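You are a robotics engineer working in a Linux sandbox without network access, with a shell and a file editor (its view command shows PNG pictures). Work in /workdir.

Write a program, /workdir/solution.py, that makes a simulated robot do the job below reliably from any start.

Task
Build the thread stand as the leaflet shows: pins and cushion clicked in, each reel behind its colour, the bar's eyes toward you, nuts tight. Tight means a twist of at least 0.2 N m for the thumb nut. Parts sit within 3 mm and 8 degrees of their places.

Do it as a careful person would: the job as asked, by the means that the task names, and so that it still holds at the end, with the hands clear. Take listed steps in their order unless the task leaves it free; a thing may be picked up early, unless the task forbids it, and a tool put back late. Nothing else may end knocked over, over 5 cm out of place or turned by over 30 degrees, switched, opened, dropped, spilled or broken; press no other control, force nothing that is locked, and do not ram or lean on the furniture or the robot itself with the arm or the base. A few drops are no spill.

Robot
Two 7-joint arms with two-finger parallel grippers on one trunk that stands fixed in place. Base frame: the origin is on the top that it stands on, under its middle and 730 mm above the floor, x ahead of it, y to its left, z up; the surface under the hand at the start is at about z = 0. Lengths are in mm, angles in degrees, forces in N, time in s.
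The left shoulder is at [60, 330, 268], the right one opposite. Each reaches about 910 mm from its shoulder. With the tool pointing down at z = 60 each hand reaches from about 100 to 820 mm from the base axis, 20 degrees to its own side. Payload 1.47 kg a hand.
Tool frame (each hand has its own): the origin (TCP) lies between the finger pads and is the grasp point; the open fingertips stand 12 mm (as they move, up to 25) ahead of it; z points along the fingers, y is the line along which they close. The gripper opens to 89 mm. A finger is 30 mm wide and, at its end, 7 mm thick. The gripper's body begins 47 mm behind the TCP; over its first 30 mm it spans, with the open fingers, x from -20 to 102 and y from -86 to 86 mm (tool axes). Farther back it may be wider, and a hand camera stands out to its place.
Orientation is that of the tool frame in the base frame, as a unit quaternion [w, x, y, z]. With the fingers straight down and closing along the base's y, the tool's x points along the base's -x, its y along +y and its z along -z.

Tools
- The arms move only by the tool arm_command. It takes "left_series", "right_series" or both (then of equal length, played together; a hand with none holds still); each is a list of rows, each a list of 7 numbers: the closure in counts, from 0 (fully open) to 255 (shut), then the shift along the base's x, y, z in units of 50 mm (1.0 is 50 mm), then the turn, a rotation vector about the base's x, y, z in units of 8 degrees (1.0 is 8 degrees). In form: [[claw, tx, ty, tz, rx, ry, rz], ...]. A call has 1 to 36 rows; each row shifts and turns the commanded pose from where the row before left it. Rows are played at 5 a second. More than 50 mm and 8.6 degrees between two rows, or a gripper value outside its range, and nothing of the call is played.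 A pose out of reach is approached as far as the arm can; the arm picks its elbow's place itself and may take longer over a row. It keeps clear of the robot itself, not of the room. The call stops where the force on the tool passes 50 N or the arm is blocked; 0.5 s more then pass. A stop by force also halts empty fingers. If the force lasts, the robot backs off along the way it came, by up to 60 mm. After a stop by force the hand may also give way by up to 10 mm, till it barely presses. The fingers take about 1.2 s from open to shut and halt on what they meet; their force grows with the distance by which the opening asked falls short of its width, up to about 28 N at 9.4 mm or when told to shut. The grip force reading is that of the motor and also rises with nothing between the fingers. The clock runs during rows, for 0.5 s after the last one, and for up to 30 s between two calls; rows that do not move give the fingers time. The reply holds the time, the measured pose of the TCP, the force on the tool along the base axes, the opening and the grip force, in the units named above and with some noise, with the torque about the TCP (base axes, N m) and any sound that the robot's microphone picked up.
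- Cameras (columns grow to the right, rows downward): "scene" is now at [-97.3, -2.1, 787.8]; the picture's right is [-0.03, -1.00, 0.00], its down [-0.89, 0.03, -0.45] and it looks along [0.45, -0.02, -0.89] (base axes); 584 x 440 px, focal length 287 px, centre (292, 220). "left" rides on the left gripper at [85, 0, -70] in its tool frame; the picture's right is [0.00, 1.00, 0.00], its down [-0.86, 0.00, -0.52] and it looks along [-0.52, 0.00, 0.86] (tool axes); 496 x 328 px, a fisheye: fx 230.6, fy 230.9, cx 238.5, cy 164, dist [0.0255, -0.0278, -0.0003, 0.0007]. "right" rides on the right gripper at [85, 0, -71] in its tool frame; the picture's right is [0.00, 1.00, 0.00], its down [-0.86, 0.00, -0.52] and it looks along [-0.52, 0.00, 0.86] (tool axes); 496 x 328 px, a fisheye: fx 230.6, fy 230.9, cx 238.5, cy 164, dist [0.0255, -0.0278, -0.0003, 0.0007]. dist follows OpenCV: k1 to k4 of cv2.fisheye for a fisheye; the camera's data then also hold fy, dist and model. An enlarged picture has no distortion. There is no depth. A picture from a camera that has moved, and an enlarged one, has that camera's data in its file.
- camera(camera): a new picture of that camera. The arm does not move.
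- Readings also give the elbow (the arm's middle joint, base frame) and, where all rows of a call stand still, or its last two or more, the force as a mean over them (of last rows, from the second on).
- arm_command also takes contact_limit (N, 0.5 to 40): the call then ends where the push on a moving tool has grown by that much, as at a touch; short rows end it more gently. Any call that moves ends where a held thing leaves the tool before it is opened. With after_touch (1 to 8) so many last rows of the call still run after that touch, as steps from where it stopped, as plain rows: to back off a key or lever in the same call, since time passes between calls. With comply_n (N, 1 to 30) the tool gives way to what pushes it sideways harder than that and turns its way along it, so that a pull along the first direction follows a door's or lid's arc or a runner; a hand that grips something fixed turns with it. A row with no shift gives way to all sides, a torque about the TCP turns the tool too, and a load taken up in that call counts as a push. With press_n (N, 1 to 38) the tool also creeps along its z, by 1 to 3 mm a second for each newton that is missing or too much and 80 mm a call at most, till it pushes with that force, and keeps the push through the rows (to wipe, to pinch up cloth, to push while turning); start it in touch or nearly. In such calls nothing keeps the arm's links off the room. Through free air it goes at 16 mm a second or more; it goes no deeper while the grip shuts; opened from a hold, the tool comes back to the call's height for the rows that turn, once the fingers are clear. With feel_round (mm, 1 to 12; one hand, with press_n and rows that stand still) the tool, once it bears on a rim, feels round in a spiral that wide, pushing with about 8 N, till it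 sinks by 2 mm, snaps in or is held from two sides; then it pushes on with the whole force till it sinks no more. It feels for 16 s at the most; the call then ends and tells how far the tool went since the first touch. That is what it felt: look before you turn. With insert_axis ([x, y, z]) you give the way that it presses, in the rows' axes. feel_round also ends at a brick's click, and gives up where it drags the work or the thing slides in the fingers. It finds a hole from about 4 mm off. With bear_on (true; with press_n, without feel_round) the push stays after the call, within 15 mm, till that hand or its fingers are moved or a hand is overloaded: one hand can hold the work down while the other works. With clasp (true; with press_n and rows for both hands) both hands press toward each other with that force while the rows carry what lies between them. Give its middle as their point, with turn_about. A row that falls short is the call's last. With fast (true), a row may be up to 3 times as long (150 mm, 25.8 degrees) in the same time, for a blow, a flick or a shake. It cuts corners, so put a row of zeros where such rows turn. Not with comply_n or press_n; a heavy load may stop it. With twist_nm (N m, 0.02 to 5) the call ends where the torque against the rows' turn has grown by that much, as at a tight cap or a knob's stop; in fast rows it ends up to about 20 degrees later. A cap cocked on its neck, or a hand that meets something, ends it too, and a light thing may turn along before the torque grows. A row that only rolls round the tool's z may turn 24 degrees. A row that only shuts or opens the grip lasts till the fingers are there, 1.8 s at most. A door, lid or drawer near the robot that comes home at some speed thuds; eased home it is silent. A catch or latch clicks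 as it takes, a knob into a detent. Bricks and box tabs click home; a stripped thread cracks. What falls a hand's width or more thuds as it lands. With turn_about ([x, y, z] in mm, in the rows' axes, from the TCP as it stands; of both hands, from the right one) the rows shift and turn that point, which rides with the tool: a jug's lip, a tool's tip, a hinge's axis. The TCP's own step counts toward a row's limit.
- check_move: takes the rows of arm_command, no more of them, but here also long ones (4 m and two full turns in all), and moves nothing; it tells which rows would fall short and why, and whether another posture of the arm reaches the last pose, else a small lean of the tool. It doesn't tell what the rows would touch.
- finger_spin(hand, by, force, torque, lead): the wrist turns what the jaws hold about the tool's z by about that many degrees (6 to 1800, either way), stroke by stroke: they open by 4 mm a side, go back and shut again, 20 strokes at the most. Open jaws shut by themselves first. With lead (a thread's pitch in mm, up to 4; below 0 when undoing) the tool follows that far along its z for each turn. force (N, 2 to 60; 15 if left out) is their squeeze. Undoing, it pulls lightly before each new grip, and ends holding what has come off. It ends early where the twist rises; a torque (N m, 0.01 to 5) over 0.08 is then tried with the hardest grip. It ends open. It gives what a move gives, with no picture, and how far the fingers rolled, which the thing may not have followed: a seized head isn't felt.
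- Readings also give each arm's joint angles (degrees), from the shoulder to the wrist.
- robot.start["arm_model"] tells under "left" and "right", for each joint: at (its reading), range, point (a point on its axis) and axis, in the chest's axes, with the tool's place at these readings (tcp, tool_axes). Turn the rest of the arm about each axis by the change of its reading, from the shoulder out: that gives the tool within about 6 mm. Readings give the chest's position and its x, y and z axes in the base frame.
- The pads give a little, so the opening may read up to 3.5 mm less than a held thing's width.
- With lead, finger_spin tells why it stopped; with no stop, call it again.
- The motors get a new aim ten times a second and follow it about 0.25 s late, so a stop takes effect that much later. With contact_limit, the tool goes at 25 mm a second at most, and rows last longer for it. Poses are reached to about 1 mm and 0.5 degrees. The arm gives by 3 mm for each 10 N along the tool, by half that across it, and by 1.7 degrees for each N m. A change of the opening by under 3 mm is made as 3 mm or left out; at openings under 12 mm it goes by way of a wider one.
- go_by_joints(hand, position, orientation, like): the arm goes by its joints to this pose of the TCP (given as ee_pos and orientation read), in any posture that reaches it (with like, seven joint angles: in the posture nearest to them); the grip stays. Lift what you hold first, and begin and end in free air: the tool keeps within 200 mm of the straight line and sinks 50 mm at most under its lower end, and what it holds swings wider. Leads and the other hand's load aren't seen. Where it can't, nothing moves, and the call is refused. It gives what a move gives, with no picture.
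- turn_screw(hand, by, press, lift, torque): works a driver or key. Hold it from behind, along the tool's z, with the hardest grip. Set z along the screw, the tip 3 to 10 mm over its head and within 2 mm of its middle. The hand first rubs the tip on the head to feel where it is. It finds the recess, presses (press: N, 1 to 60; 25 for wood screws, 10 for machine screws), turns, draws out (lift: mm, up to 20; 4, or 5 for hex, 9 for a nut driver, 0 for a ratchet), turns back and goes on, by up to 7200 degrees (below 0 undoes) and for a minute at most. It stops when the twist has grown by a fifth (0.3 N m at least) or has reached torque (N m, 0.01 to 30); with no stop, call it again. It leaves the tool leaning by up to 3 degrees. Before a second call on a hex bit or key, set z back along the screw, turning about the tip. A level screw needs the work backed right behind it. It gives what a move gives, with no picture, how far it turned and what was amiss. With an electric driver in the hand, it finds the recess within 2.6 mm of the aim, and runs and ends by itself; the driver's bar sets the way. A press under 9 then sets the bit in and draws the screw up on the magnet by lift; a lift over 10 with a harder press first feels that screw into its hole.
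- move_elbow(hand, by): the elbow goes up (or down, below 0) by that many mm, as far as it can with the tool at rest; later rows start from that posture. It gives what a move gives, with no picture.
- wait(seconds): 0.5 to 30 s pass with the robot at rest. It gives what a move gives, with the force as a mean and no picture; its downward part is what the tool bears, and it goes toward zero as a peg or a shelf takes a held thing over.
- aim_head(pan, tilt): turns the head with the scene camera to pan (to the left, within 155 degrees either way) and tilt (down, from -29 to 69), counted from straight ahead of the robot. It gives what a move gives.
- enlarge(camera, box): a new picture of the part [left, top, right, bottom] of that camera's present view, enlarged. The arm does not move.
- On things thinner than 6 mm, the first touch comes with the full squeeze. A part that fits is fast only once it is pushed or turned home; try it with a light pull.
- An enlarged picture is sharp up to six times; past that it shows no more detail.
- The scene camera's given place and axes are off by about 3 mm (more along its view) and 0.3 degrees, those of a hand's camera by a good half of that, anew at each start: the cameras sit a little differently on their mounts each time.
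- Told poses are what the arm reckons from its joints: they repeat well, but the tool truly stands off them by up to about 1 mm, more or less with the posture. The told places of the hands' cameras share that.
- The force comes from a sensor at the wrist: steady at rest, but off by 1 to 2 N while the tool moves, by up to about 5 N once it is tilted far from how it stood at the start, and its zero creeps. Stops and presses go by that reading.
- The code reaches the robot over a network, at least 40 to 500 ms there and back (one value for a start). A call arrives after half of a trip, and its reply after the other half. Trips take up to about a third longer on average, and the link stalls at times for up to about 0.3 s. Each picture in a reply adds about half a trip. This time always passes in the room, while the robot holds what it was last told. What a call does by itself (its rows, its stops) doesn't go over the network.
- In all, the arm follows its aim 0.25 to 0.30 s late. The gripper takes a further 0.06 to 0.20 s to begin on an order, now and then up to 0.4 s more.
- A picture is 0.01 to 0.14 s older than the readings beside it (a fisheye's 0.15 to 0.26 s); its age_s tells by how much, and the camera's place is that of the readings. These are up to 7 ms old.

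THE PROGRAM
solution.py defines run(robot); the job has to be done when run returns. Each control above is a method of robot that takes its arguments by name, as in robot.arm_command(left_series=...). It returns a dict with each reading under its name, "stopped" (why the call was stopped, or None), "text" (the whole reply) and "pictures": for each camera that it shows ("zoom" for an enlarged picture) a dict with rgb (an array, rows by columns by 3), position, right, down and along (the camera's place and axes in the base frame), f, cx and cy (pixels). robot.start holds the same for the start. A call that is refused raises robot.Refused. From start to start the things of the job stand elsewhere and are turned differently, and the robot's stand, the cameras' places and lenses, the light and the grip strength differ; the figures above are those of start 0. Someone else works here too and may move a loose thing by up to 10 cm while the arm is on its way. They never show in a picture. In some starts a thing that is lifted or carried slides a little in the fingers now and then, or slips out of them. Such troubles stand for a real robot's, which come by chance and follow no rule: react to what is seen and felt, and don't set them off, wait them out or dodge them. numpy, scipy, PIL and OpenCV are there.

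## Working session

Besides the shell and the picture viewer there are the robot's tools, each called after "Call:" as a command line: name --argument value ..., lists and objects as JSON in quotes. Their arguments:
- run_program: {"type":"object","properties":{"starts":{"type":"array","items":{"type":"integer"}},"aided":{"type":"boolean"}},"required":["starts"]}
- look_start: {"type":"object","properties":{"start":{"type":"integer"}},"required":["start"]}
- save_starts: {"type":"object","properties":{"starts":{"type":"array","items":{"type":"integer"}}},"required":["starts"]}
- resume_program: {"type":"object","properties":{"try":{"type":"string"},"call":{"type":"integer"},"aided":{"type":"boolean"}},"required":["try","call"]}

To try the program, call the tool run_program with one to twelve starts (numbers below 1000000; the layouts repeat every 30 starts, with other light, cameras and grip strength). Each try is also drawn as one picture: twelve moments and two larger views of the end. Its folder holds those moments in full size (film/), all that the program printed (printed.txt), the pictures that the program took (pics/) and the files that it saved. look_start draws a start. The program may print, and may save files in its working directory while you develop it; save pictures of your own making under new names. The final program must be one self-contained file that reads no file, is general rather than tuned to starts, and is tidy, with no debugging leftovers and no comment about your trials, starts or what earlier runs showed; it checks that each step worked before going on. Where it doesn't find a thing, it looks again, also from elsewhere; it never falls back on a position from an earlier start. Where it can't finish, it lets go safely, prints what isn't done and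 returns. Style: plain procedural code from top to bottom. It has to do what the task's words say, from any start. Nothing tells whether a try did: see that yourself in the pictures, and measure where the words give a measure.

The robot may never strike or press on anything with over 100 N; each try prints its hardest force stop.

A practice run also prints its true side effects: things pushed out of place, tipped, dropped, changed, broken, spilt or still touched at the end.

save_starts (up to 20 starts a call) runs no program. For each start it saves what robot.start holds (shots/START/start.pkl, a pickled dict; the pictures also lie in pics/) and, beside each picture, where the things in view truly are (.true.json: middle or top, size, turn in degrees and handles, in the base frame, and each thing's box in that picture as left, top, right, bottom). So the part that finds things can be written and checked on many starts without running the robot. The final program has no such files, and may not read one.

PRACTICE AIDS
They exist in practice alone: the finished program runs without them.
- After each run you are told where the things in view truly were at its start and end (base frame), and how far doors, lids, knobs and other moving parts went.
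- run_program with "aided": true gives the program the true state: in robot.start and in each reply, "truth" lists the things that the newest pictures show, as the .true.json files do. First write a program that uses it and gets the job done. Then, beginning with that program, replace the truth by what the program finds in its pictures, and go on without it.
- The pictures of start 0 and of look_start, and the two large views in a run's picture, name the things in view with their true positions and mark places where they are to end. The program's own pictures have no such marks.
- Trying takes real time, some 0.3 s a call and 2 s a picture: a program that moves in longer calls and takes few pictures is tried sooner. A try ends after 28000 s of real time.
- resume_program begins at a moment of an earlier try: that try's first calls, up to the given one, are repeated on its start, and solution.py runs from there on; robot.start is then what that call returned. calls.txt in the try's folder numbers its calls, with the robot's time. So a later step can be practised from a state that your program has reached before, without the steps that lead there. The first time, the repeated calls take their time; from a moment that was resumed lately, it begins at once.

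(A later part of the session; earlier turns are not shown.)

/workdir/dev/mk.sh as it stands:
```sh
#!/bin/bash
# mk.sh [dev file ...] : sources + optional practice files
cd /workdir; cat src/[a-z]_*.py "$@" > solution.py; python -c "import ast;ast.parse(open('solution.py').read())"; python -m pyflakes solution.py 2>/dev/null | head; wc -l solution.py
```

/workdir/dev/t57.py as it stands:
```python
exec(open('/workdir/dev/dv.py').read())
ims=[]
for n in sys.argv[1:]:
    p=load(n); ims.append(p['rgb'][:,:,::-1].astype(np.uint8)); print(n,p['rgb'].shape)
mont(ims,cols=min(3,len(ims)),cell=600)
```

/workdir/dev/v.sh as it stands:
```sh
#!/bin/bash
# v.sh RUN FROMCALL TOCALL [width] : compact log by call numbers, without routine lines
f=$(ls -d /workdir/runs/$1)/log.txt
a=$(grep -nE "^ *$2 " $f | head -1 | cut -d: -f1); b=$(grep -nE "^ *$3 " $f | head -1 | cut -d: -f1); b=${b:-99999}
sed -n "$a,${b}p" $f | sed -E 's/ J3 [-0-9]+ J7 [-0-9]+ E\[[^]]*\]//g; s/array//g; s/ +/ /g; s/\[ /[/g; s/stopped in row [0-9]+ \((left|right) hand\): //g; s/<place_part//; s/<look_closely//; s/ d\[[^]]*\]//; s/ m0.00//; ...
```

```bash
cd /workdir; grep -B4 -A3 "near nut \[128" runs/042_start240/log.txt | cut -c1-200; grep -B3 -A12 "sits False" runs/042_start240/log.txt | cut -c1-170; p=$(grep -B1 "near nut \[128" runs/042_start240/log.txt | grep -oE "p[0-9]{3}"); q=$(grep -B2 "sits False" runs/042_start240/log.txt | grep -oE "p[0-9]{3}" | head -1);  python dev/t57.py 042_start240/$p 042_start240/$q 042_start240/$(grep "table_pictures<survey" runs/042_start240/log.txt | tail -2 | head -1 | grep -oE "p[0-9]{3}")
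```

```text
176  339.9 arm set_gap<take<attempt | r [ 330.1 -364.5  230. ] d[ 0.2 -0.4 -0.1] y-89.8 g38.8 F[ 0.5 -0.2  0. ] J3 -8 J7 -92 E[ -93 -342  523]  
177  342.3 go_ travel<look_closely<take | r [127.3 -33.5 205. ] d[-202.6  330.6  -25.1] y-77.9 g38.8 F[-0.2 -0.2 -0.1] J3 2 J7 -25 E[  31 -437  544]  
178  348.7 arm travel<look_closely | r [128.2 -33.5  68.9] d[0.2 0.1 0.2] y-78.0 g38.8 F[ 0.2 -0.2 -0.1] J3 2 J7 -26 E[  53 -348  565]  
179  348.7 enl look_closely<take right p064  
    near nut [128.4 -33.5  14. ] tilt 0.0 yaw 0.0 sc -0.03 m0.00 [0.02, 0.07] was [128.  -33.6  14. ] 0.84 tilt 0 T None
    pick False nut
180  355.8 go_ travel<park<table_pictures | l [330.1 364.3 229.6] d[ -0.2 -91.   -0.5] y89.8 g38.8 F[-0.3  0.5 -0.6] J3 -8 J7 -92 E[-94 342 523]  
181  357.6 arm rise<travel | r [128.5 -33.8 204.8] d[ 0.5 -0.2 -0.2] y-78.0 g38.8 F[ 0.2 -0.1 -0.1] J3 1 J7 -26 E[  31 -437  544]  
115  222.6 arm rise<finish_seat | r [282.7   1.4 157.1] d[-0.1 -0.6 -4.6] y91.9 g40.1 F[ 0.1 -0.3 -0.2] J3 11 J7 142 E[  60 -316  565]  
116  222.6 enl part_in right p042  
    part_in True bar [282.5   1.7 119.2] tilt 0.0 yaw -87.8 sc 0.48 m0.00  d [0.6 0.3 8.2] T (array([279.,   2., 117.]), -88.0, 3)
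    sits False right
117  224.1 arm press_home<finish_seat | r [281.7   1.3 165.1] d[-0.2 -0.1 -4.6] y92.1 g40.1 F[ 0.  -0.4  0. ] J3 11 J7 142 E[  56 -320  565]  
118  225.8 arm set_gap<press_home<finish_seat<place_part | r [281.7   1.3 165. ] d[-0.2 -0.1 -4.7] y92.1 g0.0 F[ 0.1 -0.3 -0.1] J3 11 J7 142 E[  56 -320  565]  
119  228.7 arm press_home<finish_seat | r [282.2   1.3 147.8] d[ 0.3 -0.1  9.1] y91.9 g0.0 F[ 0.2 -0.3  0.2] J3 11 J7 143 E[  63 -313  565] stopped in row 11 (right hand)
120  231.3 arm press<press_home<finish_seat<place_part | r [282.5   1.8 147.4] d[ 0.3  0.5 -0.4] y91.9 g0.0 F[ -6.9 -10.   30.3] J3 12 J7 143 E[  64 -311  565]  
121  232.5 arm press_home<finish_seat | r [281.3   0.4 158.1] d[ -0.6  -1.  -14.6] y91.9 g0.0 F[ 0.3 -0.3 -0.2] J3 11 J7 142 E[  58 -317  565]  
122  234.3 arm set_gap<press_home<finish_seat<place_part | r [281.3   0.4 158.1] d[0. 0. 0.] y91.9 g40.1 F[ 0.2 -0.3 -0.1] J3 11 J7 142 E[  58 -317  565]  
123  235.4 go_ travel<park<table_pictures | l [330.  364.4 229.6] d[ -0.2 -90.4  -0.8] y89.8 g0.0 F[-0.1  0.6 -0.2] J3 -8 J7 -92 E[-94 342 523]  
124  236.8 arm rise<travel | r [281.6   0.6 205.4] d[0.3 0.2 0.4] y91.9 g40.1 F[ 0.3 -0.3  0.1] J3 11 J7 142 E[  44 -332  565]  
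125  242.1 go_ travel<park<table_pictures | r [ 330.2 -364.4  229.9] d[  48.9 -364.8   24.9] y-90.2 g40.1 F[ 0.5 -0.2 -0.3] J3 -8 J7 -92 E[ -94 -343  523]  
126  242.1 enl table_pictures<finish_seat scene p043  
127  242.1 enl table_pictures<finish_seat scene p044  
128  242.1 enl table_pictures<finish_seat scene p045  
042_start240/p064 (496, 496, 3)
042_start240/p042 (496, 496, 3)
042_start240/p140 (440, 584, 3)
```

View /workdir/pics/o.png

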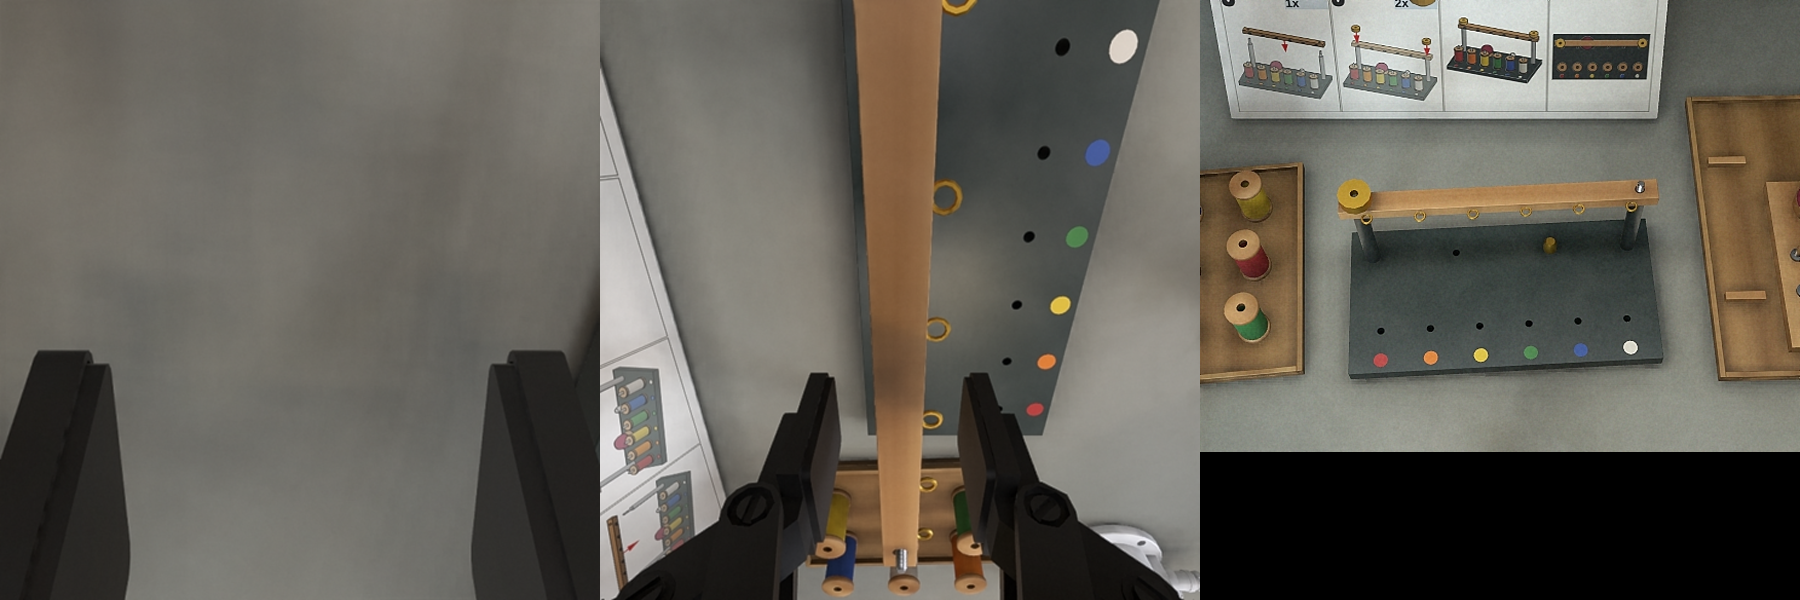

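```bash
cd /workdir; grep -E "enl survey scene" runs/042_start240/log.txt | sed -n '13p;23p' | cut -c1-60; grep -E "pictures_from_behind.* p[0-9]" runs/042_start240/log.txt | head -3 | cut -c1-80; ls runs/042_start240/film; python dev/t57.py $(grep -E "enl survey scene" runs/042_start240/log.txt | sed -n '13p;23p' | grep -oE "p[0-9]{3}" | sed 's/^/042_start240\//') 042_start240/$(grep -E "pictures_from_behind.* p[0-9]" runs/042_start240/log.txt | sed -n 2p | grep -oE "p[0-9]{3}")
```

```text
166  310.9 enl survey scene p055  
190  359.8 enl survey scene p072  
242  620.7 enl pictures_from_behind<survey left p100  
243  620.7 enl pictures_from_behind<survey left p101  
244  620.7 enl pictures_from_behind<survey left p102  
00_0s.png
01_25s.png
02_54s.png
03_79s.png
04_108s.png
05_136s.png
06_208s.png
07_259s.png
08_337s.png
09_486s.png
10_656s.png
11_832s.png
042_start240/p055 (440, 584, 3)
042_start240/p072 (440, 584, 3)
042_start240/p101 (496, 496, 3)
```

View /workdir/pics/o.png

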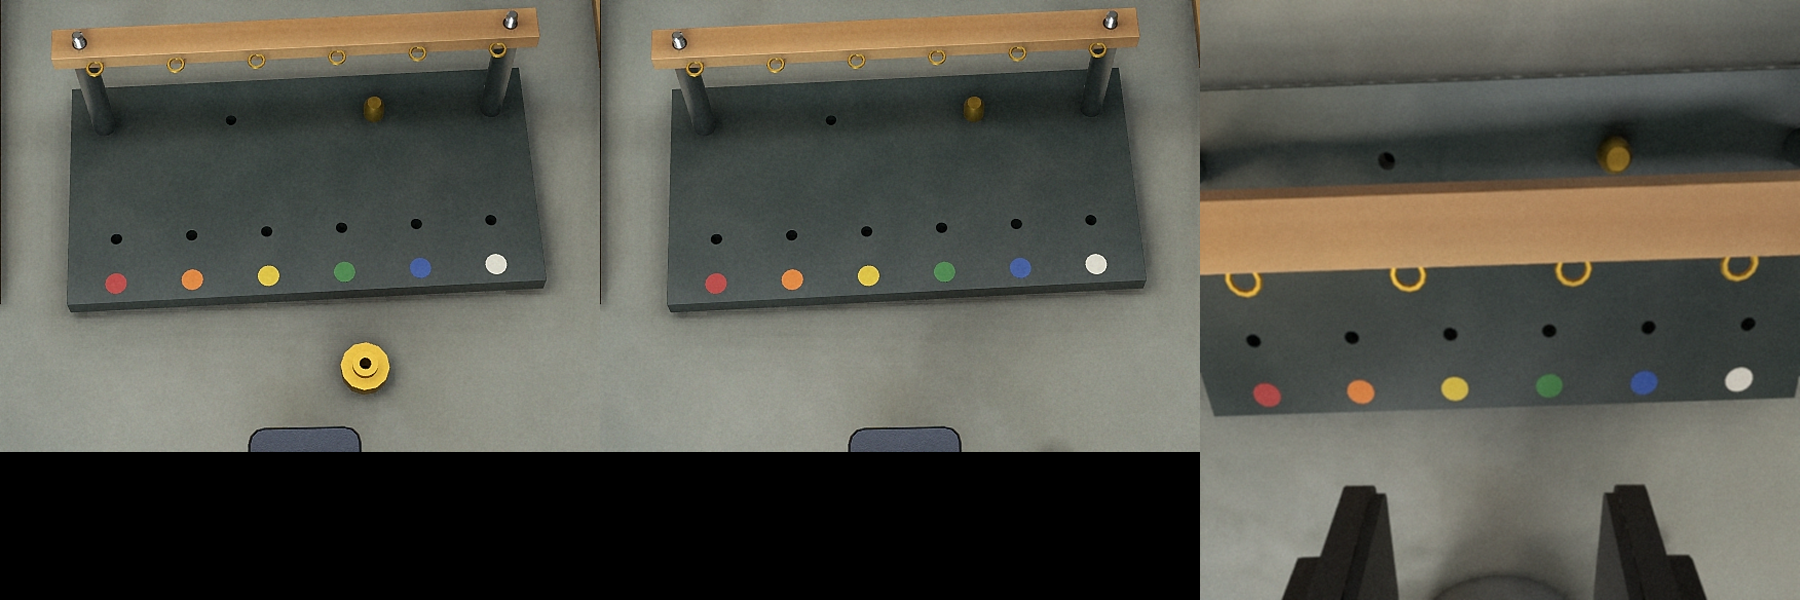

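```bash
cd /workdir; a=$(grep -m1 -B1 "DROP" runs/042_start242/log.txt | head -1 | awk '{print $1}'); dev/v.sh 042_start242 $a 250 170 | grep -v "fin screw" | head -60
```

```text
 DROP nut [162.9 -69. -0. ]
 SEEN nut [([159.0, -69.0, 14.0], 0, 0.86)] T []
 part_in False nut [319.3 71.5 133.4] tilt 0.0 yaw -91.7 sc 0.07 d [0.2 -0.1 8.5] T None
 near nut [161.9 -70.2 6.7] tilt 180.0 yaw -173.0 sc 0.84 [0.31, 1.1] was [158.7 -69.2 14. ] 0.86 tilt 0 T None
161 arm take | r [162.2 -70.5 58.6] y-120.3 g39.1 F[-0.1 1.1 -0.2] 
162 arm take | r [162.3 -70.1 35.6] y-120.3 g39.1 F[-0.1 0.8 0. ] 
164 arm lift | r [162. -70.4 49.5] y-120.3 g14.1 F[0.3 0.9 -0.8] 
REFUSED go_by_joints travel<hand_over it found no way there; nothing moved
169 go_ hand_over<set_right | l [330.5 93. 264.7] y-90.2 g39.1 F[-0.3 0.6 0.2] 
170 arm hand_over | l [329.7 43. 265.3] y-90.2 g39.1 F[-0.2 0.8 0.5] 
171 arm hand_over | l [330.1 23.3 265.1] y-90.2 g39.1 F[-0.1 0.7 0.3] 
174 arm hand_over | r [329.8 -98.9 265.4] y-90.2 g38.8 F[-0.5 1.7 0. ] 
176 arm hand_over | l [329.8 -0.8 205.4] y-90.2 g27.0 F[-0.2 0.2 0.5] 
 hand_over True right left nut [0. -0. 23.4] 0.2
 base_in base [273.8 -41.8 0. ] tilt 0.0 yaw -91.5 sc 0.77 T [(([274, -42, 64]), -92.0, 0)]
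 held True nut off [-0.2 -0.2 23.9] tilt 0.2 lean 0.2 sc 0.84 Toff [0. 0. 0] Ttilt None
181 arm lower | l [318.5 72.3 163.1] y144.1 g27.0 F[-0.2 0.2 0.4] 
184 arm lower | l [318.6 71.9 154.7] y144.1 g26.2 F[0.1 -0.2 0.4] touch 
 insert True nut short 5.8 click False
186 arm screw_down<finish_seat | l [318.7 72. 150.5] y143.6 g38.8 F[-0.1 0.4 0.4] 
 part_in True nut [318.8 72.3 124.3] tilt 0.0 yaw -91.5 sc 0.75 d [-0.1 0.2 -0.7] T None
=== fill True nut [-115. 42. 125] call 195
 near nut [514.8 -362. 13.8] sc 0.87 [0.24, 0.99] was [515.1 -362.3 14. ] 0.86 tilt 0 T None
202 arm take | r [513.9 -362. 56.4] y167.8 g38.8 F[0.3 0.6 -0.1] 
205 arm take | r [514.8 -361.5 34. ] y167.8 g38.8 F[0.3 0.4 0. ] 
207 arm lift | r [514.8 -361.6 47.5] y167.8 g26.2 F[0. 0.5 -0.7] 
211 go_ lift<set_right<attempt | l [330.4 99.6 265.4] y-90.0 g38.0 F[0.4 0.7 1. ] 
212 arm lift<set_right | l [329.3 50.1 264.5] y-89.8 g38.0 F[0.1 0.6 0.6] 
215 arm lift<set_right | l [329.6 28.3 264.5] y-90.0 g38.0 F[0. 0.8 0.5] 
218 arm lift<set_right | r [329.8 -90.5 264.9] y-90.1 g39.1 F[-0.3 1.1 -0.2] 
220 arm lift<set_right | l [330.1 -0.2 204.5] y-90.0 g12.9 F[0. 0.1 0.5] 
REFUSED go_by_joints travel<lift<set_right it found no way there; nothing moved
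REFUSED go_by_joints travel<lift it found no way there; nothing moved
222 arm lift<set_right | l [355.4 264.1 201.4] y90.2 g12.9 F[0.1 0.1 0.4] 
223 arm lift<set_right | l [380.2 163.4 172.1] y90.2 g12.9 F[-0.1 0.3 0.5] 
224 arm lift<set_right | l [405.9 62.3 143. ] y90.2 g12.9 F[0. 0.1 0.6] 
225 arm lift<set_right | l [430.8 -38.4 114.8] y90.2 g12.9 F[0.2 0.1 0.5] 
226 arm lift<set_right | l [456.4 -138.8 85.4] y90.2 g12.9 F[0.1 0.2 0.5] 
227 arm lift<set_right | l [481.5 -239.5 57. ] y90.2 g12.9 F[0.1 0.2 0.5] 
228 arm lift<set_right | l [485.3 -256.4 52. ] y90.2 g12.9 F[0.3 0.2 0.6] ['left hand out of reach, approached as far as the arm can: row 7 (row 7: the arm is stretched; 
229 arm lift<set_right | l [483.6 -257.6 51.3] y89.7 g12.9 F[0. 0.2 0.6] ['left hand out of reach, approached as far as the arm can: row 3 (row 3: the arm is stretched; s
231 arm rise<lift | l [482.7 -256.4 79.2] y89.7 g39.1 F[0.2 0.3 0.5] ['left hand out of reach, approached as far as the arm can: row 1 (row 1: the arm is stretched; short
 DROP nut [514.8 -362. 0. ]
232 arm rise<travel | l [480.9 -255.3 110.9] y89.7 g39.1 F[-0.1 0.1 0.4] ['left hand out of reach, approached as far as the arm can: row 2 (row 2: the arm is stretched; s
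 SEEN nut [([483.0, -257.0, 16.0], 30, np.float64(0.85))] T []
 part_in False nut [312.6 -158.7 133.7] tilt 0.0 yaw -91.6 sc -0.00 d [0.2 -0.5 8.7] T None
250 arm rise<travel | l [480.6 -254.7 121.5] y89.7 g39.1 F[0. 0.2 1. ] ['left hand out of reach, approached as far as the arm can: row 1 (row 1: the arm is stretched; sho
```

```bash
cd /workdir; dev/mk.sh; cp -r src src_043; cp solution.py clean_043.py; awk 'length>120' solution.py; grep -nE "truth|_log|pickle|open\(" solution.py
```

```text
1623 solution.py
```

Call:
run_program --starts '[510,511,512,513,514,515,516,517,518,519,520,521]'

```text
start 510: the program ran to its end; ended at 1595 s after 558 calls; force stops 0; side effects: none; picture: runs/043_start510/film.png
truly, at the start (base frame, mm): thread stand base middle [254.0, 7.0, 64.0], turned 82.0 degrees; cotton reel middle [275.0, 224.0, 30.0], turned 4.0 degrees; cotton reel middle [210.0, 283.0, 30.0], turned 4.0 degrees; cotton reel middle [335.0, 228.0, 30.0], turned 4.0 degrees; cotton reel middle [215.0, 219.0, 30.0], turned 4.0 degrees; cotton reel middle [330.0, 292.0, 30.0], turned 4.0 degrees; cotton reel middle [270.0, 287.0, 30.0], turned 4.0 degrees; thimble middle [316.0, -376.0, 11.0], turned 131.0 degrees; guide bar middle [305.0, -220.0, 20.0], turned 0.0 degrees; reel pin middle [200.0, -265.0, 45.0], turned 0.0 degrees; reel pin middle [200.0, -310.0, 45.0], turned 0.0 degrees; reel pin middle [235.0, -265.0, 45.0], turned 0.0 degrees; reel pin middle [235.0, -310.0, 45.0], turned 0.0 degrees; reel pin middle [270.0, -265.0, 45.0], turned 0.0 degrees; reel pin middle [270.0, -310.0, 45.0], turned 0.0 degrees; pin cushion middle [319.0, -288.0, 30.0], turned 0.0 degrees
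truly, at the end (base frame, mm): thread stand base middle [240.0, 1.0, 64.0], turned -89.0 degrees; cotton reel middle [208.0, 107.0, 43.0], turned -103.0 degrees; cotton reel middle [209.0, 65.0, 43.0], turned -67.0 degrees; cotton reel middle [209.0, 21.0, 43.0], turned -44.0 degrees; cotton reel middle [211.0, -21.0, 43.0], turned -68.0 degrees; cotton reel middle [212.0, -65.0, 43.0], turned -80.0 degrees; cotton reel middle [212.0, -108.0, 43.0], turned -109.0 degrees; thimble middle [283.0, -44.0, 27.0], turned -169.0 degrees; guide bar middle [278.0, 2.0, 111.0], turned -89.0 degrees; reel pin middle [207.0, 108.0, 42.0], turned 84.0 degrees; reel pin middle [208.0, 65.0, 42.0], turned 7.0 degrees; reel pin middle [211.0, -21.0, 42.0], turned 0.0 degrees; reel pin middle [210.0, 22.0, 42.0], turned -17.0 degrees; reel pin middle [212.0, -64.0, 42.0], turned 0.0 degrees; reel pin middle [213.0, -107.0, 42.0], turned 60.0 degrees; pin cushion middle [281.0, 42.0, 27.0], turned 36.0 degrees
The thread stand is built.

start 511: the program ran to its end; ended at 1297 s after 477 calls; force stops 0; side effects: none; picture: runs/043_start511/film.png
truly, at the start (base frame, mm): thread stand base middle [305.0, 6.0, 64.0], turned 161.0 degrees; cotton reel middle [325.0, 173.0, 30.0], turned 0.0 degrees; cotton reel middle [265.0, 237.0, 30.0], turned 0.0 degrees; cotton reel middle [385.0, 173.0, 30.0], turned 0.0 degrees; cotton reel middle [265.0, 173.0, 30.0], turned 0.0 degrees; cotton reel middle [385.0, 237.0, 30.0], turned 0.0 degrees; cotton reel middle [325.0, 237.0, 30.0], turned 0.0 degrees; thimble middle [429.0, -441.0, 11.0], turned 116.0 degrees; guide bar middle [355.0, -270.0, 20.0], turned 0.0 degrees; reel pin middle [250.0, -315.0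, 45.0], turned 0.0 degrees; reel pin middle [250.0, -360.0, 45.0], turned 0.0 degrees; reel pin middle [285.0, -315.0, 45.0], turned 0.0 degrees; reel pin middle [285.0, -360.0, 45.0], turned 0.0 degrees; reel pin middle [320.0, -315.0, 45.0], turned 0.0 degrees; reel pin middle [320.0, -360.0, 45.0], turned 0.0 degrees; pin cushion middle [369.0, -338.0, 30.0], turned 0.0 degrees
truly, at the end (base frame, mm): thread stand base middle [267.0, -43.0, 64.0], turned -93.0 degrees; cotton reel middle [242.0, 66.0, 43.0], turned -108.0 degrees; cotton reel middle [240.0, 23.0, 43.0], turned -59.0 degrees; cotton reel middle [239.0, -20.0, 43.0], turned -54.0 degrees; cotton reel middle [237.0, -63.0, 43.0], turned -67.0 degrees; cotton reel middle [235.0, -107.0, 43.0], turned -84.0 degrees; cotton reel middle [232.0, -149.0, 43.0], turned -114.0 degrees; thimble middle [309.0, -89.0, 27.0], turned 174.0 degrees; guide bar middle [306.0, -45.0, 111.0], turned -93.0 degrees; reel pin middle [242.0, 66.0, 42.0], turned 150.0 degrees; reel pin middle [240.0, 23.0, 42.0], turned -14.0 degrees; reel pin middle [239.0, -20.0, 42.0], turned 8.0 degrees; reel pin middle [237.0, -63.0, 42.0], turned 36.0 degrees; reel pin middle [235.0, -106.0, 42.0], turned 89.0 degrees; reel pin middle [233.0, -149.0, 42.0], turned 63.0 degrees; pin cushion middle [311.0, -5.0, 27.0], turned 43.0 degrees
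The thread stand is built.

start 512: the program ran to its end; ended at 1763 s after 679 calls; force stops 0; side effects: none; picture: runs/043_start512/film.png
truly, at the start (base frame, mm): thread stand base middle [355.0, -73.0, 64.0], turned 174.0 degrees; cotton reel middle [375.0, 173.0, 30.0], turned 0.0 degrees; cotton reel middle [315.0, 237.0, 30.0], turned 0.0 degrees; cotton reel middle [435.0, 173.0, 30.0], turned 0.0 degrees; cotton reel middle [315.0, 173.0, 30.0], turned 0.0 degrees; cotton reel middle [435.0, 237.0, 30.0], turned 0.0 degrees; cotton reel middle [375.0, 237.0, 30.0], turned 0.0 degrees; thimble middle [446.0, -450.0, 11.0], turned -20.0 degrees; guide bar middle [405.0, -270.0, 20.0], turned 0.0 degrees; reel pin middle [300.0, -315.0, 45.0], turned 0.0 degrees; reel pin middle [300.0, -360.0, 45.0], turned 0.0 degrees; reel pin middle [335.0, -315.0, 45.0], turned 0.0 degrees; reel pin middle [335.0, -360.0, 45.0], turned 0.0 degrees; reel pin middle [370.0, -315.0, 45.0], turned 0.0 degrees; reel pin middle [370.0, -360.0, 45.0], turned 0.0 degrees; pin cushion middle [419.0, -338.0, 30.0], turned 0.0 degrees
truly, at the end (base frame, mm): thread stand base middle [274.0, -45.0, 64.0], turned -92.0 degrees; cotton reel middle [246.0, 62.0, 43.0], turned -107.0 degrees; cotton reel middle [245.0, 19.0, 43.0], turned -53.0 degrees; cotton reel middle [244.0, -24.0, 43.0], turned -42.0 degrees; cotton reel middle [242.0, -67.0, 43.0], turned -67.0 degrees; cotton reel middle [242.0, -110.0, 43.0], turned -84.0 degrees; cotton reel middle [240.0, -153.0, 43.0], turned -44.0 degrees; thimble middle [314.0, -91.0, 27.0], turned 57.0 degrees; guide bar middle [311.0, -46.0, 111.0], turned -92.0 degrees; reel pin middle [246.0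, 63.0, 42.0], turned 106.0 degrees; reel pin middle [245.0, 20.0, 42.0], turned 66.0 degrees; reel pin middle [243.0, -66.0, 42.0], turned 60.0 degrees; reel pin middle [244.0, -23.0, 42.0], turned 86.0 degrees; reel pin middle [241.0, -152.0, 42.0], turned 64.0 degrees; reel pin middle [242.0, -109.0, 42.0], turned 90.0 degrees; pin cushion middle [317.0, -7.0, 27.0], turned 44.0 degrees
The thread stand is built.

start 513: the program ran to its end; ended at 1275 s after 478 calls; force stops 0; side effects: none; picture: runs/043_start513/film.png
truly, at the start (base frame, mm): thread stand base middle [353.0, 80.0, 64.0], turned -11.0 degrees; cotton reel middle [367.0, 277.0, 30.0], turned 2.0 degrees; cotton reel middle [305.0, 339.0, 30.0], turned 2.0 degrees; cotton reel middle [427.0, 278.0, 30.0], turned 2.0 degrees; cotton reel middle [307.0, 275.0, 30.0], turned 2.0 degrees; cotton reel middle [425.0, 342.0, 30.0], turned 2.0 degrees; cotton reel middle [365.0, 340.0, 30.0], turned 2.0 degrees; thimble middle [383.0, -320.0, 11.0], turned 65.0 degrees; guide bar middle [405.0, -170.0, 20.0], turned 0.0 degrees; reel pin middle [300.0, -215.0, 45.0], turned 0.0 degrees; reel pin middle [300.0, -260.0, 45.0], turned 0.0 degrees; reel pin middle [335.0, -215.0, 45.0], turned 0.0 degrees; reel pin middle [335.0, -260.0, 45.0], turned 0.0 degrees; reel pin middle [370.0, -215.0, 45.0], turned 0.0 degrees; reel pin middle [370.0, -260.0, 45.0], turned 0.0 degrees; pin cushion middle [419.0, -238.0, 30.0], turned 0.0 degrees
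truly, at the end (base frame, mm): thread stand base middle [263.0, 31.0, 64.0], turned -88.0 degrees; cotton reel middle [230.0, 137.0, 43.0], turned -100.0 degrees; cotton reel middle [232.0, 94.0, 43.0], turned -77.0 degrees; cotton reel middle [233.0, 51.0, 43.0], turned -65.0 degrees; cotton reel middle [234.0, 8.0, 43.0], turned -82.0 degrees; cotton reel middle [235.0, -35.0, 43.0], turned -95.0 degrees; cotton reel middle [237.0, -77.0, 43.0], turned -77.0 degrees; thimble middle [307.0, -13.0, 27.0], turned 113.0 degrees; guide bar middle [301.0, 32.0, 111.0], turned -89.0 degrees; reel pin middle [230.0, 137.0, 42.0], turned 34.0 degrees; reel pin middle [232.0, 94.0, 42.0], turned 72.0 degrees; reel pin middle [234.0, 8.0, 42.0], turned 66.0 degrees; reel pin middle [233.0, 51.0, 42.0], turned 23.0 degrees; reel pin middle [236.0, -77.0, 42.0], turned 42.0 degrees; reel pin middle [235.0, -34.0, 42.0], turned 6.0 degrees; pin cushion middle [304.0, 72.0, 27.0], turned 27.0 degrees
The thread stand is built.

start 514: the program ran to its end; ended at 1326 s after 479 calls; force stops 0; side effects: none; picture: runs/043_start514/film.png
truly, at the start (base frame, mm): thread stand base middle [296.0, -31.0, 64.0], turned -175.0 degrees; cotton reel middle [325.0, 173.0, 30.0], turned 0.0 degrees; cotton reel middle [265.0, 237.0, 30.0], turned 0.0 degrees; cotton reel middle [385.0, 173.0, 30.0], turned 0.0 degrees; cotton reel middle [265.0, 173.0, 30.0], turned 0.0 degrees; cotton reel middle [385.0, 237.0, 30.0], turned 0.0 degrees; cotton reel middle [325.0, 237.0, 30.0], turned 0.0 degrees; thimble middle [316.0, -418.0, 11.0], turned -161.0 degrees; guide bar middle [355.0, -270.0, 20.0], turned 0.0 degrees; reel pin middle [250.0, -315.0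, 45.0], turned 0.0 degrees; reel pin middle [250.0, -360.0, 45.0], turned 0.0 degrees; reel pin middle [285.0, -315.0, 45.0], turned 0.0 degrees; reel pin middle [285.0, -360.0, 45.0], turned 0.0 degrees; reel pin middle [320.0, -315.0, 45.0], turned 0.0 degrees; reel pin middle [320.0, -360.0, 45.0], turned 0.0 degrees; pin cushion middle [369.0, -338.0, 30.0], turned 0.0 degrees
truly, at the end (base frame, mm): thread stand base middle [282.0, -52.0, 64.0], turned -92.0 degrees; cotton reel middle [255.0, 56.0, 43.0], turned -107.0 degrees; cotton reel middle [253.0, 13.0, 43.0], turned -59.0 degrees; cotton reel middle [253.0, -30.0, 43.0], turned -53.0 degrees; cotton reel middle [251.0, -74.0, 43.0], turned -66.0 degrees; cotton reel middle [249.0, -115.0, 43.0], turned -83.0 degrees; cotton reel middle [249.0, -159.0, 43.0], turned -59.0 degrees; thimble middle [322.0, -99.0, 27.0], turned -52.0 degrees; guide bar middle [320.0, -54.0, 111.0], turned -92.0 degrees; reel pin middle [255.0, 56.0, 42.0], turned 146.0 degrees; reel pin middle [254.0, 13.0, 42.0], turned -13.0 degrees; reel pin middle [252.0, -30.0, 42.0], turned 1.0 degrees; reel pin middle [251.0, -73.0, 42.0], turned 30.0 degrees; reel pin middle [249.0, -116.0, 42.0], turned 89.0 degrees; reel pin middle [248.0, -159.0, 42.0], turned 68.0 degrees; pin cushion middle [325.0, -14.0, 27.0], turned 44.0 degrees
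The thread stand is built.

start 515: the program ran to its end; ended at 1441 s after 468 calls; force stops 0; side effects: none; picture: runs/043_start515/film.png
truly, at the start (base frame, mm): thread stand base middle [362.0, -4.0, 64.0], turned -103.0 degrees; cotton reel middle [375.0, 223.0, 30.0], turned 0.0 degrees; cotton reel middle [315.0, 287.0, 30.0], turned 0.0 degrees; cotton reel middle [435.0, 223.0, 30.0], turned 0.0 degrees; cotton reel middle [315.0, 223.0, 30.0], turned 0.0 degrees; cotton reel middle [435.0, 287.0, 30.0], turned 0.0 degrees; cotton reel middle [375.0, 287.0, 30.0], turned 0.0 degrees; thimble middle [328.0, -397.0, 11.0], turned 3.0 degrees; guide bar middle [405.0, -220.0, 20.0], turned 0.0 degrees; reel pin middle [300.0, -265.0, 45.0], turned 0.0 degrees; reel pin middle [300.0, -310.0, 45.0], turned 0.0 degrees; reel pin middle [335.0, -265.0, 45.0], turned 0.0 degrees; reel pin middle [335.0, -310.0, 45.0], turned 0.0 degrees; reel pin middle [370.0, -265.0, 45.0], turned 0.0 degrees; reel pin middle [370.0, -310.0, 45.0], turned 0.0 degrees; pin cushion middle [419.0, -288.0, 30.0], turned 0.0 degrees
truly, at the end (base frame, mm): thread stand base middle [240.0, -5.0, 64.0], turned -92.0 degrees; cotton reel middle [212.0, 102.0, 43.0], turned -107.0 degrees; cotton reel middle [212.0, 59.0, 43.0], turned -107.0 degrees; cotton reel middle [211.0, 16.0, 43.0], turned -65.0 degrees; cotton reel middle [209.0, -26.0, 43.0], turned -77.0 degrees; cotton reel middle [209.0, -70.0, 43.0], turned -90.0 degrees; cotton reel middle [207.0, -112.0, 43.0], turned -126.0 degrees; thimble middle [281.0, -52.0, 27.0], turned 69.0 degrees; guide bar middle [279.0, -7.0, 111.0], turned -92.0 degrees; reel pin middle [213.0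, 103.0, 42.0], turned 128.0 degrees; reel pin middle [212.0, 60.0, 42.0], turned 77.0 degrees; reel pin middle [210.0, 17.0, 42.0], turned 99.0 degrees; reel pin middle [209.0, -26.0, 42.0], turned 42.0 degrees; reel pin middle [208.0, -69.0, 42.0], turned 1.0 degrees; reel pin middle [207.0, -112.0, 42.0], turned 64.0 degrees; pin cushion middle [283.0, 33.0, 27.0], turned 30.0 degrees
The thread stand is built.

start 516: the program ran to its end; ended at 1296 s after 445 calls; force stops 0; side effects: none; picture: runs/043_start516/film.png
truly, at the start (base frame, mm): thread stand base middle [332.0, -5.0, 64.0], turned -174.0 degrees; cotton reel middle [375.0, 223.0, 30.0], turned 0.0 degrees; cotton reel middle [315.0, 287.0, 30.0], turned 0.0 degrees; cotton reel middle [435.0, 223.0, 30.0], turned 0.0 degrees; cotton reel middle [315.0, 223.0, 30.0], turned 0.0 degrees; cotton reel middle [435.0, 287.0, 30.0], turned 0.0 degrees; cotton reel middle [375.0, 287.0, 30.0], turned 0.0 degrees; thimble middle [485.0, -397.0, 11.0], turned -98.0 degrees; guide bar middle [405.0, -220.0, 20.0], turned 0.0 degrees; reel pin middle [300.0, -265.0, 45.0], turned 0.0 degrees; reel pin middle [300.0, -310.0, 45.0], turned 0.0 degrees; reel pin middle [335.0, -265.0, 45.0], turned 0.0 degrees; reel pin middle [335.0, -310.0, 45.0], turned 0.0 degrees; reel pin middle [370.0, -265.0, 45.0], turned 0.0 degrees; reel pin middle [370.0, -310.0, 45.0], turned 0.0 degrees; pin cushion middle [419.0, -288.0, 30.0], turned 0.0 degrees
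truly, at the end (base frame, mm): thread stand base middle [240.0, -6.0, 64.0], turned -92.0 degrees; cotton reel middle [215.0, 102.0, 43.0], turned -106.0 degrees; cotton reel middle [212.0, 60.0, 43.0], turned -66.0 degrees; cotton reel middle [212.0, 16.0, 43.0], turned -65.0 degrees; cotton reel middle [210.0, -25.0, 43.0], turned -77.0 degrees; cotton reel middle [207.0, -69.0, 43.0], turned -90.0 degrees; cotton reel middle [207.0, -111.0, 43.0], turned -126.0 degrees; thimble middle [281.0, -52.0, 27.0], turned -35.0 degrees; guide bar middle [279.0, -6.0, 111.0], turned -92.0 degrees; reel pin middle [213.0, 60.0, 42.0], turned 102.0 degrees; reel pin middle [214.0, 103.0, 42.0], turned 109.0 degrees; reel pin middle [211.0, 17.0, 42.0], turned 130.0 degrees; reel pin middle [210.0, -26.0, 42.0], turned 43.0 degrees; reel pin middle [206.0, -112.0, 42.0], turned 80.0 degrees; reel pin middle [208.0, -69.0, 42.0], turned 6.0 degrees; pin cushion middle [284.0, 33.0, 27.0], turned 44.0 degrees
The thread stand is built.

start 517: the program ran to its end; ended at 1347 s after 513 calls; force stops 0; side effects: none; picture: runs/043_start517/film.png
truly, at the start (base frame, mm): thread stand base middle [269.0, 9.0, 64.0], turned 86.0 degrees; cotton reel middle [275.0, 223.0, 30.0], turned 0.0 degrees; cotton reel middle [215.0, 287.0, 30.0], turned 0.0 degrees; cotton reel middle [335.0, 223.0, 30.0], turned 0.0 degrees; cotton reel middle [215.0, 223.0, 30.0], turned 0.0 degrees; cotton reel middle [335.0, 287.0, 30.0], turned 0.0 degrees; cotton reel middle [275.0, 287.0, 30.0], turned 0.0 degrees; thimble middle [364.0, -340.0, 17.0], turned 13.0 degrees; guide bar middle [305.0, -220.0, 20.0], turned 0.0 degrees; reel pin middle [200.0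, -265.0, 45.0], turned 0.0 degrees; reel pin middle [200.0, -310.0, 45.0], turned 0.0 degrees; reel pin middle [235.0, -265.0, 45.0], turned 0.0 degrees; reel pin middle [235.0, -310.0, 45.0], turned 0.0 degrees; reel pin middle [270.0, -265.0, 45.0], turned 0.0 degrees; reel pin middle [270.0, -310.0, 45.0], turned 0.0 degrees; pin cushion middle [319.0, -288.0, 30.0], turned 0.0 degrees
truly, at the end (base frame, mm): thread stand base middle [239.0, 5.0, 64.0], turned -88.0 degrees; cotton reel middle [205.0, 111.0, 43.0], turned -101.0 degrees; cotton reel middle [208.0, 69.0, 43.0], turned -71.0 degrees; cotton reel middle [209.0, 25.0, 43.0], turned -53.0 degrees; cotton reel middle [210.0, -17.0, 43.0], turned -61.0 degrees; cotton reel middle [212.0, -61.0, 43.0], turned -84.0 degrees; cotton reel middle [213.0, -104.0, 43.0], turned -114.0 degrees; thimble middle [282.0, -38.0, 27.0], turned 66.0 degrees; guide bar middle [278.0, 8.0, 111.0], turned -88.0 degrees; reel pin middle [213.0, -103.0, 42.0], turned -96.0 degrees; reel pin middle [205.0, 112.0, 42.0], turned 174.0 degrees; reel pin middle [207.0, 69.0, 42.0], turned -115.0 degrees; reel pin middle [209.0, 26.0, 42.0], turned -48.0 degrees; reel pin middle [212.0, -60.0, 42.0], turned 46.0 degrees; reel pin middle [210.0, -17.0, 42.0], turned 7.0 degrees; pin cushion middle [280.0, 47.0, 27.0], turned 36.0 degrees
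The thread stand is built.

start 518: the program ran to its end; ended at 1312 s after 490 calls; force stops 0; side effects: none; picture: runs/043_start518/film.png
truly, at the start (base frame, mm): thread stand base middle [338.0, -121.0, 64.0], turned 0.0 degrees; cotton reel middle [375.0, 173.0, 30.0], turned 0.0 degrees; cotton reel middle [315.0, 237.0, 30.0], turned 0.0 degrees; cotton reel middle [435.0, 173.0, 30.0], turned 0.0 degrees; cotton reel middle [315.0, 173.0, 30.0], turned 0.0 degrees; cotton reel middle [435.0, 237.0, 30.0], turned 0.0 degrees; cotton reel middle [375.0, 237.0, 30.0], turned 0.0 degrees; thimble middle [472.0, -447.0, 11.0], turned 43.0 degrees; guide bar middle [405.0, -270.0, 20.0], turned 0.0 degrees; reel pin middle [300.0, -315.0, 45.0], turned 0.0 degrees; reel pin middle [300.0, -360.0, 45.0], turned 0.0 degrees; reel pin middle [335.0, -315.0, 45.0], turned 0.0 degrees; reel pin middle [335.0, -360.0, 45.0], turned 0.0 degrees; reel pin middle [370.0, -315.0, 45.0], turned 0.0 degrees; reel pin middle [370.0, -360.0, 45.0], turned 0.0 degrees; pin cushion middle [419.0, -338.0, 30.0], turned 0.0 degrees
truly, at the end (base frame, mm): thread stand base middle [283.0, -49.0, 64.0], turned -88.0 degrees; cotton reel middle [250.0, 57.0, 43.0], turned -102.0 degrees; cotton reel middle [251.0, 14.0, 43.0], turned -53.0 degrees; cotton reel middle [252.0, -29.0, 43.0], turned -59.0 degrees; cotton reel middle [253.0, -72.0, 43.0], turned -67.0 degrees; cotton reel middle [255.0, -115.0, 43.0], turned -78.0 degrees; cotton reel middle [257.0, -158.0, 43.0], turned -59.0 degrees; thimble middle [326.0, -92.0, 27.0], turned 103.0 degrees; guide bar middle [321.0, -47.0, 111.0], turned -88.0 degrees; reel pin middle [251.0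, 14.0, 42.0], turned 97.0 degrees; reel pin middle [249.0, 57.0, 42.0], turned 112.0 degrees; reel pin middle [252.0, -29.0, 42.0], turned 80.0 degrees; reel pin middle [254.0, -72.0, 42.0], turned 78.0 degrees; reel pin middle [256.0, -158.0, 42.0], turned 64.0 degrees; reel pin middle [255.0, -115.0, 42.0], turned 99.0 degrees; pin cushion middle [324.0, -8.0, 27.0], turned 51.0 degrees
The thread stand is built.

start 519: the program ran to its end; ended at 1330 s after 454 calls; force stops 0; side effects: none; picture: runs/043_start519/film.png
truly, at the start (base frame, mm): thread stand base middle [338.0, 119.0, 64.0], turned -23.0 degrees; cotton reel middle [375.0, 323.0, 30.0], turned 0.0 degrees; cotton reel middle [315.0, 387.0, 30.0], turned 0.0 degrees; cotton reel middle [435.0, 323.0, 30.0], turned 0.0 degrees; cotton reel middle [315.0, 323.0, 30.0], turned 0.0 degrees; cotton reel middle [435.0, 387.0, 30.0], turned 0.0 degrees; cotton reel middle [375.0, 387.0, 30.0], turned 0.0 degrees; thimble middle [423.0, -296.0, 11.0], turned 154.0 degrees; guide bar middle [405.0, -120.0, 20.0], turned 0.0 degrees; reel pin middle [300.0, -165.0, 45.0], turned 0.0 degrees; reel pin middle [300.0, -210.0, 45.0], turned 0.0 degrees; reel pin middle [335.0, -165.0, 45.0], turned 0.0 degrees; reel pin middle [335.0, -210.0, 45.0], turned 0.0 degrees; reel pin middle [370.0, -165.0, 45.0], turned 0.0 degrees; reel pin middle [370.0, -210.0, 45.0], turned 0.0 degrees; pin cushion middle [419.0, -188.0, 30.0], turned 0.0 degrees
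truly, at the end (base frame, mm): thread stand base middle [322.0, 88.0, 64.0], turned -88.0 degrees; cotton reel middle [288.0, 194.0, 43.0], turned -120.0 degrees; cotton reel middle [290.0, 153.0, 43.0], turned -79.0 degrees; cotton reel middle [292.0, 109.0, 43.0], turned -73.0 degrees; cotton reel middle [293.0, 66.0, 43.0], turned -90.0 degrees; cotton reel middle [294.0, 23.0, 43.0], turned -106.0 degrees; cotton reel middle [295.0, -20.0, 43.0], turned -89.0 degrees; thimble middle [366.0, 45.0, 27.0], turned -163.0 degrees; guide bar middle [360.0, 90.0, 111.0], turned -88.0 degrees; reel pin middle [290.0, 152.0, 42.0], turned 96.0 degrees; reel pin middle [288.0, 195.0, 42.0], turned 31.0 degrees; reel pin middle [292.0, 66.0, 42.0], turned 66.0 degrees; reel pin middle [291.0, 109.0, 42.0], turned 14.0 degrees; reel pin middle [295.0, -20.0, 42.0], turned 42.0 degrees; reel pin middle [294.0, 23.0, 42.0], turned 42.0 degrees; pin cushion middle [362.0, 130.0, 27.0], turned 22.0 degrees
The thread stand is built.

start 520: the program ran to its end; ended at 1567 s after 538 calls; force stops 0; side effects: none; picture: runs/043_start520/film.png
truly, at the start (base frame, mm): thread stand base middle [328.0, -57.0, 64.0], turned -16.0 degrees; cotton reel middle [375.0, 223.0, 30.0], turned 0.0 degrees; cotton reel middle [315.0, 287.0, 30.0], turned 0.0 degrees; cotton reel middle [435.0, 223.0, 30.0], turned 0.0 degrees; cotton reel middle [315.0, 223.0, 30.0], turned 0.0 degrees; cotton reel middle [435.0, 287.0, 30.0], turned 0.0 degrees; cotton reel middle [375.0, 287.0, 30.0], turned 0.0 degrees; thimble middle [317.0, -394.0, 11.0], turned -95.0 degrees; guide bar middle [405.0, -220.0, 20.0], turned 0.0 degrees; reel pin middle [300.0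, -265.0, 45.0], turned 0.0 degrees; reel pin middle [300.0, -310.0, 45.0], turned 0.0 degrees; reel pin middle [335.0, -265.0, 45.0], turned 0.0 degrees; reel pin middle [335.0, -310.0, 45.0], turned 0.0 degrees; reel pin middle [370.0, -265.0, 45.0], turned 0.0 degrees; reel pin middle [370.0, -310.0, 45.0], turned 0.0 degrees; pin cushion middle [419.0, -288.0, 30.0], turned 0.0 degrees
truly, at the end (base frame, mm): thread stand base middle [240.0, 3.0, 64.0], turned -88.0 degrees; cotton reel middle [205.0, 110.0, 43.0], turned -100.0 degrees; cotton reel middle [207.0, 67.0, 43.0], turned -167.0 degrees; cotton reel middle [209.0, 23.0, 43.0], turned -59.0 degrees; cotton reel middle [210.0, -20.0, 43.0], turned -70.0 degrees; cotton reel middle [212.0, -63.0, 43.0], turned -84.0 degrees; cotton reel middle [214.0, -106.0, 43.0], turned -66.0 degrees; thimble middle [284.0, -39.0, 27.0], turned -29.0 degrees; guide bar middle [279.0, 5.0, 111.0], turned -88.0 degrees; reel pin middle [207.0, 66.0, 42.0], turned 97.0 degrees; reel pin middle [206.0, 109.0, 42.0], turned 33.0 degrees; reel pin middle [209.0, 24.0, 42.0], turned 20.0 degrees; reel pin middle [211.0, -19.0, 42.0], turned 42.0 degrees; reel pin middle [213.0, -62.0, 42.0], turned 5.0 degrees; reel pin middle [215.0, -105.0, 42.0], turned 71.0 degrees; pin cushion middle [280.0, 45.0, 27.0], turned 36.0 degrees
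The thread stand is built.

start 521: the program ran to its end; ended at 1616 s after 642 calls; force stops 0; side effects: none; picture: runs/043_start521/film.png
truly, at the start (base frame, mm): thread stand base middle [276.0, -11.0, 64.0], turned -170.0 degrees; cotton reel middle [325.0, 173.0, 30.0], turned 0.0 degrees; cotton reel middle [265.0, 237.0, 30.0], turned 0.0 degrees; cotton reel middle [385.0, 173.0, 30.0], turned 0.0 degrees; cotton reel middle [265.0, 173.0, 30.0], turned 0.0 degrees; cotton reel middle [385.0, 237.0, 30.0], turned 0.0 degrees; cotton reel middle [325.0, 237.0, 30.0], turned 0.0 degrees; thimble middle [304.0, -438.0, 11.0], turned -75.0 degrees; guide bar middle [355.0, -270.0, 20.0], turned 0.0 degrees; reel pin middle [250.0, -315.0, 45.0], turned 0.0 degrees; reel pin middle [250.0, -360.0, 45.0], turned 0.0 degrees; reel pin middle [285.0, -315.0, 45.0], turned 0.0 degrees; reel pin middle [285.0, -360.0, 45.0], turned 0.0 degrees; reel pin middle [320.0, -315.0, 45.0], turned 0.0 degrees; reel pin middle [320.0, -360.0, 45.0], turned 0.0 degrees; pin cushion middle [369.0, -338.0, 30.0], turned 0.0 degrees
truly, at the end (base frame, mm): thread stand base middle [273.0, -41.0, 64.0], turned -92.0 degrees; cotton reel middle [247.0, 67.0, 43.0], turned 89.0 degrees; cotton reel middle [245.0, 23.0, 43.0], turned -35.0 degrees; cotton reel middle [244.0, -19.0, 43.0], turned -42.0 degrees; cotton reel middle [242.0, -63.0, 43.0], turned -67.0 degrees; cotton reel middle [241.0, -105.0, 43.0], turned -83.0 degrees; cotton reel middle [239.0, -148.0, 43.0], turned -113.0 degrees; thimble middle [314.0, -87.0, 27.0], turned -9.0 degrees; guide bar middle [311.0, -42.0, 111.0], turned -92.0 degrees; reel pin middle [247.0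, 67.0, 42.0], turned 150.0 degrees; reel pin middle [245.0, 24.0, 42.0], turned -14.0 degrees; reel pin middle [244.0, -19.0, 42.0], turned 8.0 degrees; reel pin middle [242.0, -62.0, 42.0], turned 35.0 degrees; reel pin middle [241.0, -105.0, 42.0], turned 96.0 degrees; reel pin middle [239.0, -148.0, 42.0], turned 102.0 degrees; pin cushion middle [316.0, -3.0, 27.0], turned 44.0 degrees
The thread stand is built.
```

```bash
cd /workdir; cat dev/end.py; python dev/end.py '043*'; ls runs/043_start512; head -5 runs/043_start512/calls.txt | cut -c1-250
```

```text
import sys,glob,cv2,numpy as np,json,re
rows=[]
for d in sorted(glob.glob('/workdir/runs/'+sys.argv[1]),key=lambda d:int(d.split('start')[1])):
    im=cv2.imread(sorted(glob.glob(d+'/film/*.png'))[-1])
    H,W=im.shape[:2]; c=im[int(.30*H):int(.66*H),int(.30*W):int(.70*W)]
    c=cv2.resize(c,(450,306),interpolation=cv2.INTER_CUBIC); cv2.putText(c,d.split('/')[-1],(3,14),0,0.5,(0,255,255),1)
    z=cv2.resize(cv2.imread(sorted(glob.glob(d+'/pics/*.png'),key=lambda f:int(f.split('/')[-1].split('_')[0]))[-1]),(153,153))
    z=np.vstack([z,np.zeros_like(z)])
    rows.append(np.hstack([c,z]))
    print(d.split('/')[-1], 'spins', open(d+'/calls.txt').read().count('finger_spin'))
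while len(rows)%3: rows.append(np.zeros_like(rows[0]))
cv2.imwrite('/workdir/pics/o.png',np.vstack([np.hstack(rows[i:i+3]) for i in range(0,len(rows),3)]))
043_start510 spins 6
043_start511 spins 6
043_start512 spins 6
043_start513 spins 6
043_start514 spins 6
043_start515 spins 6
043_start516 spins 6
043_start517 spins 6
043_start518 spins 6
043_start519 spins 6
043_start520 spins 6
043_start521 spins 6
calls.txt
film
film.png
pics
printed.txt
solution.py
1 1.4 s arm_command
2 5.3 s arm_command
3 7.7 s go_by_joints
4 13.2 s go_by_joints
5 13.4 s enlarge
```

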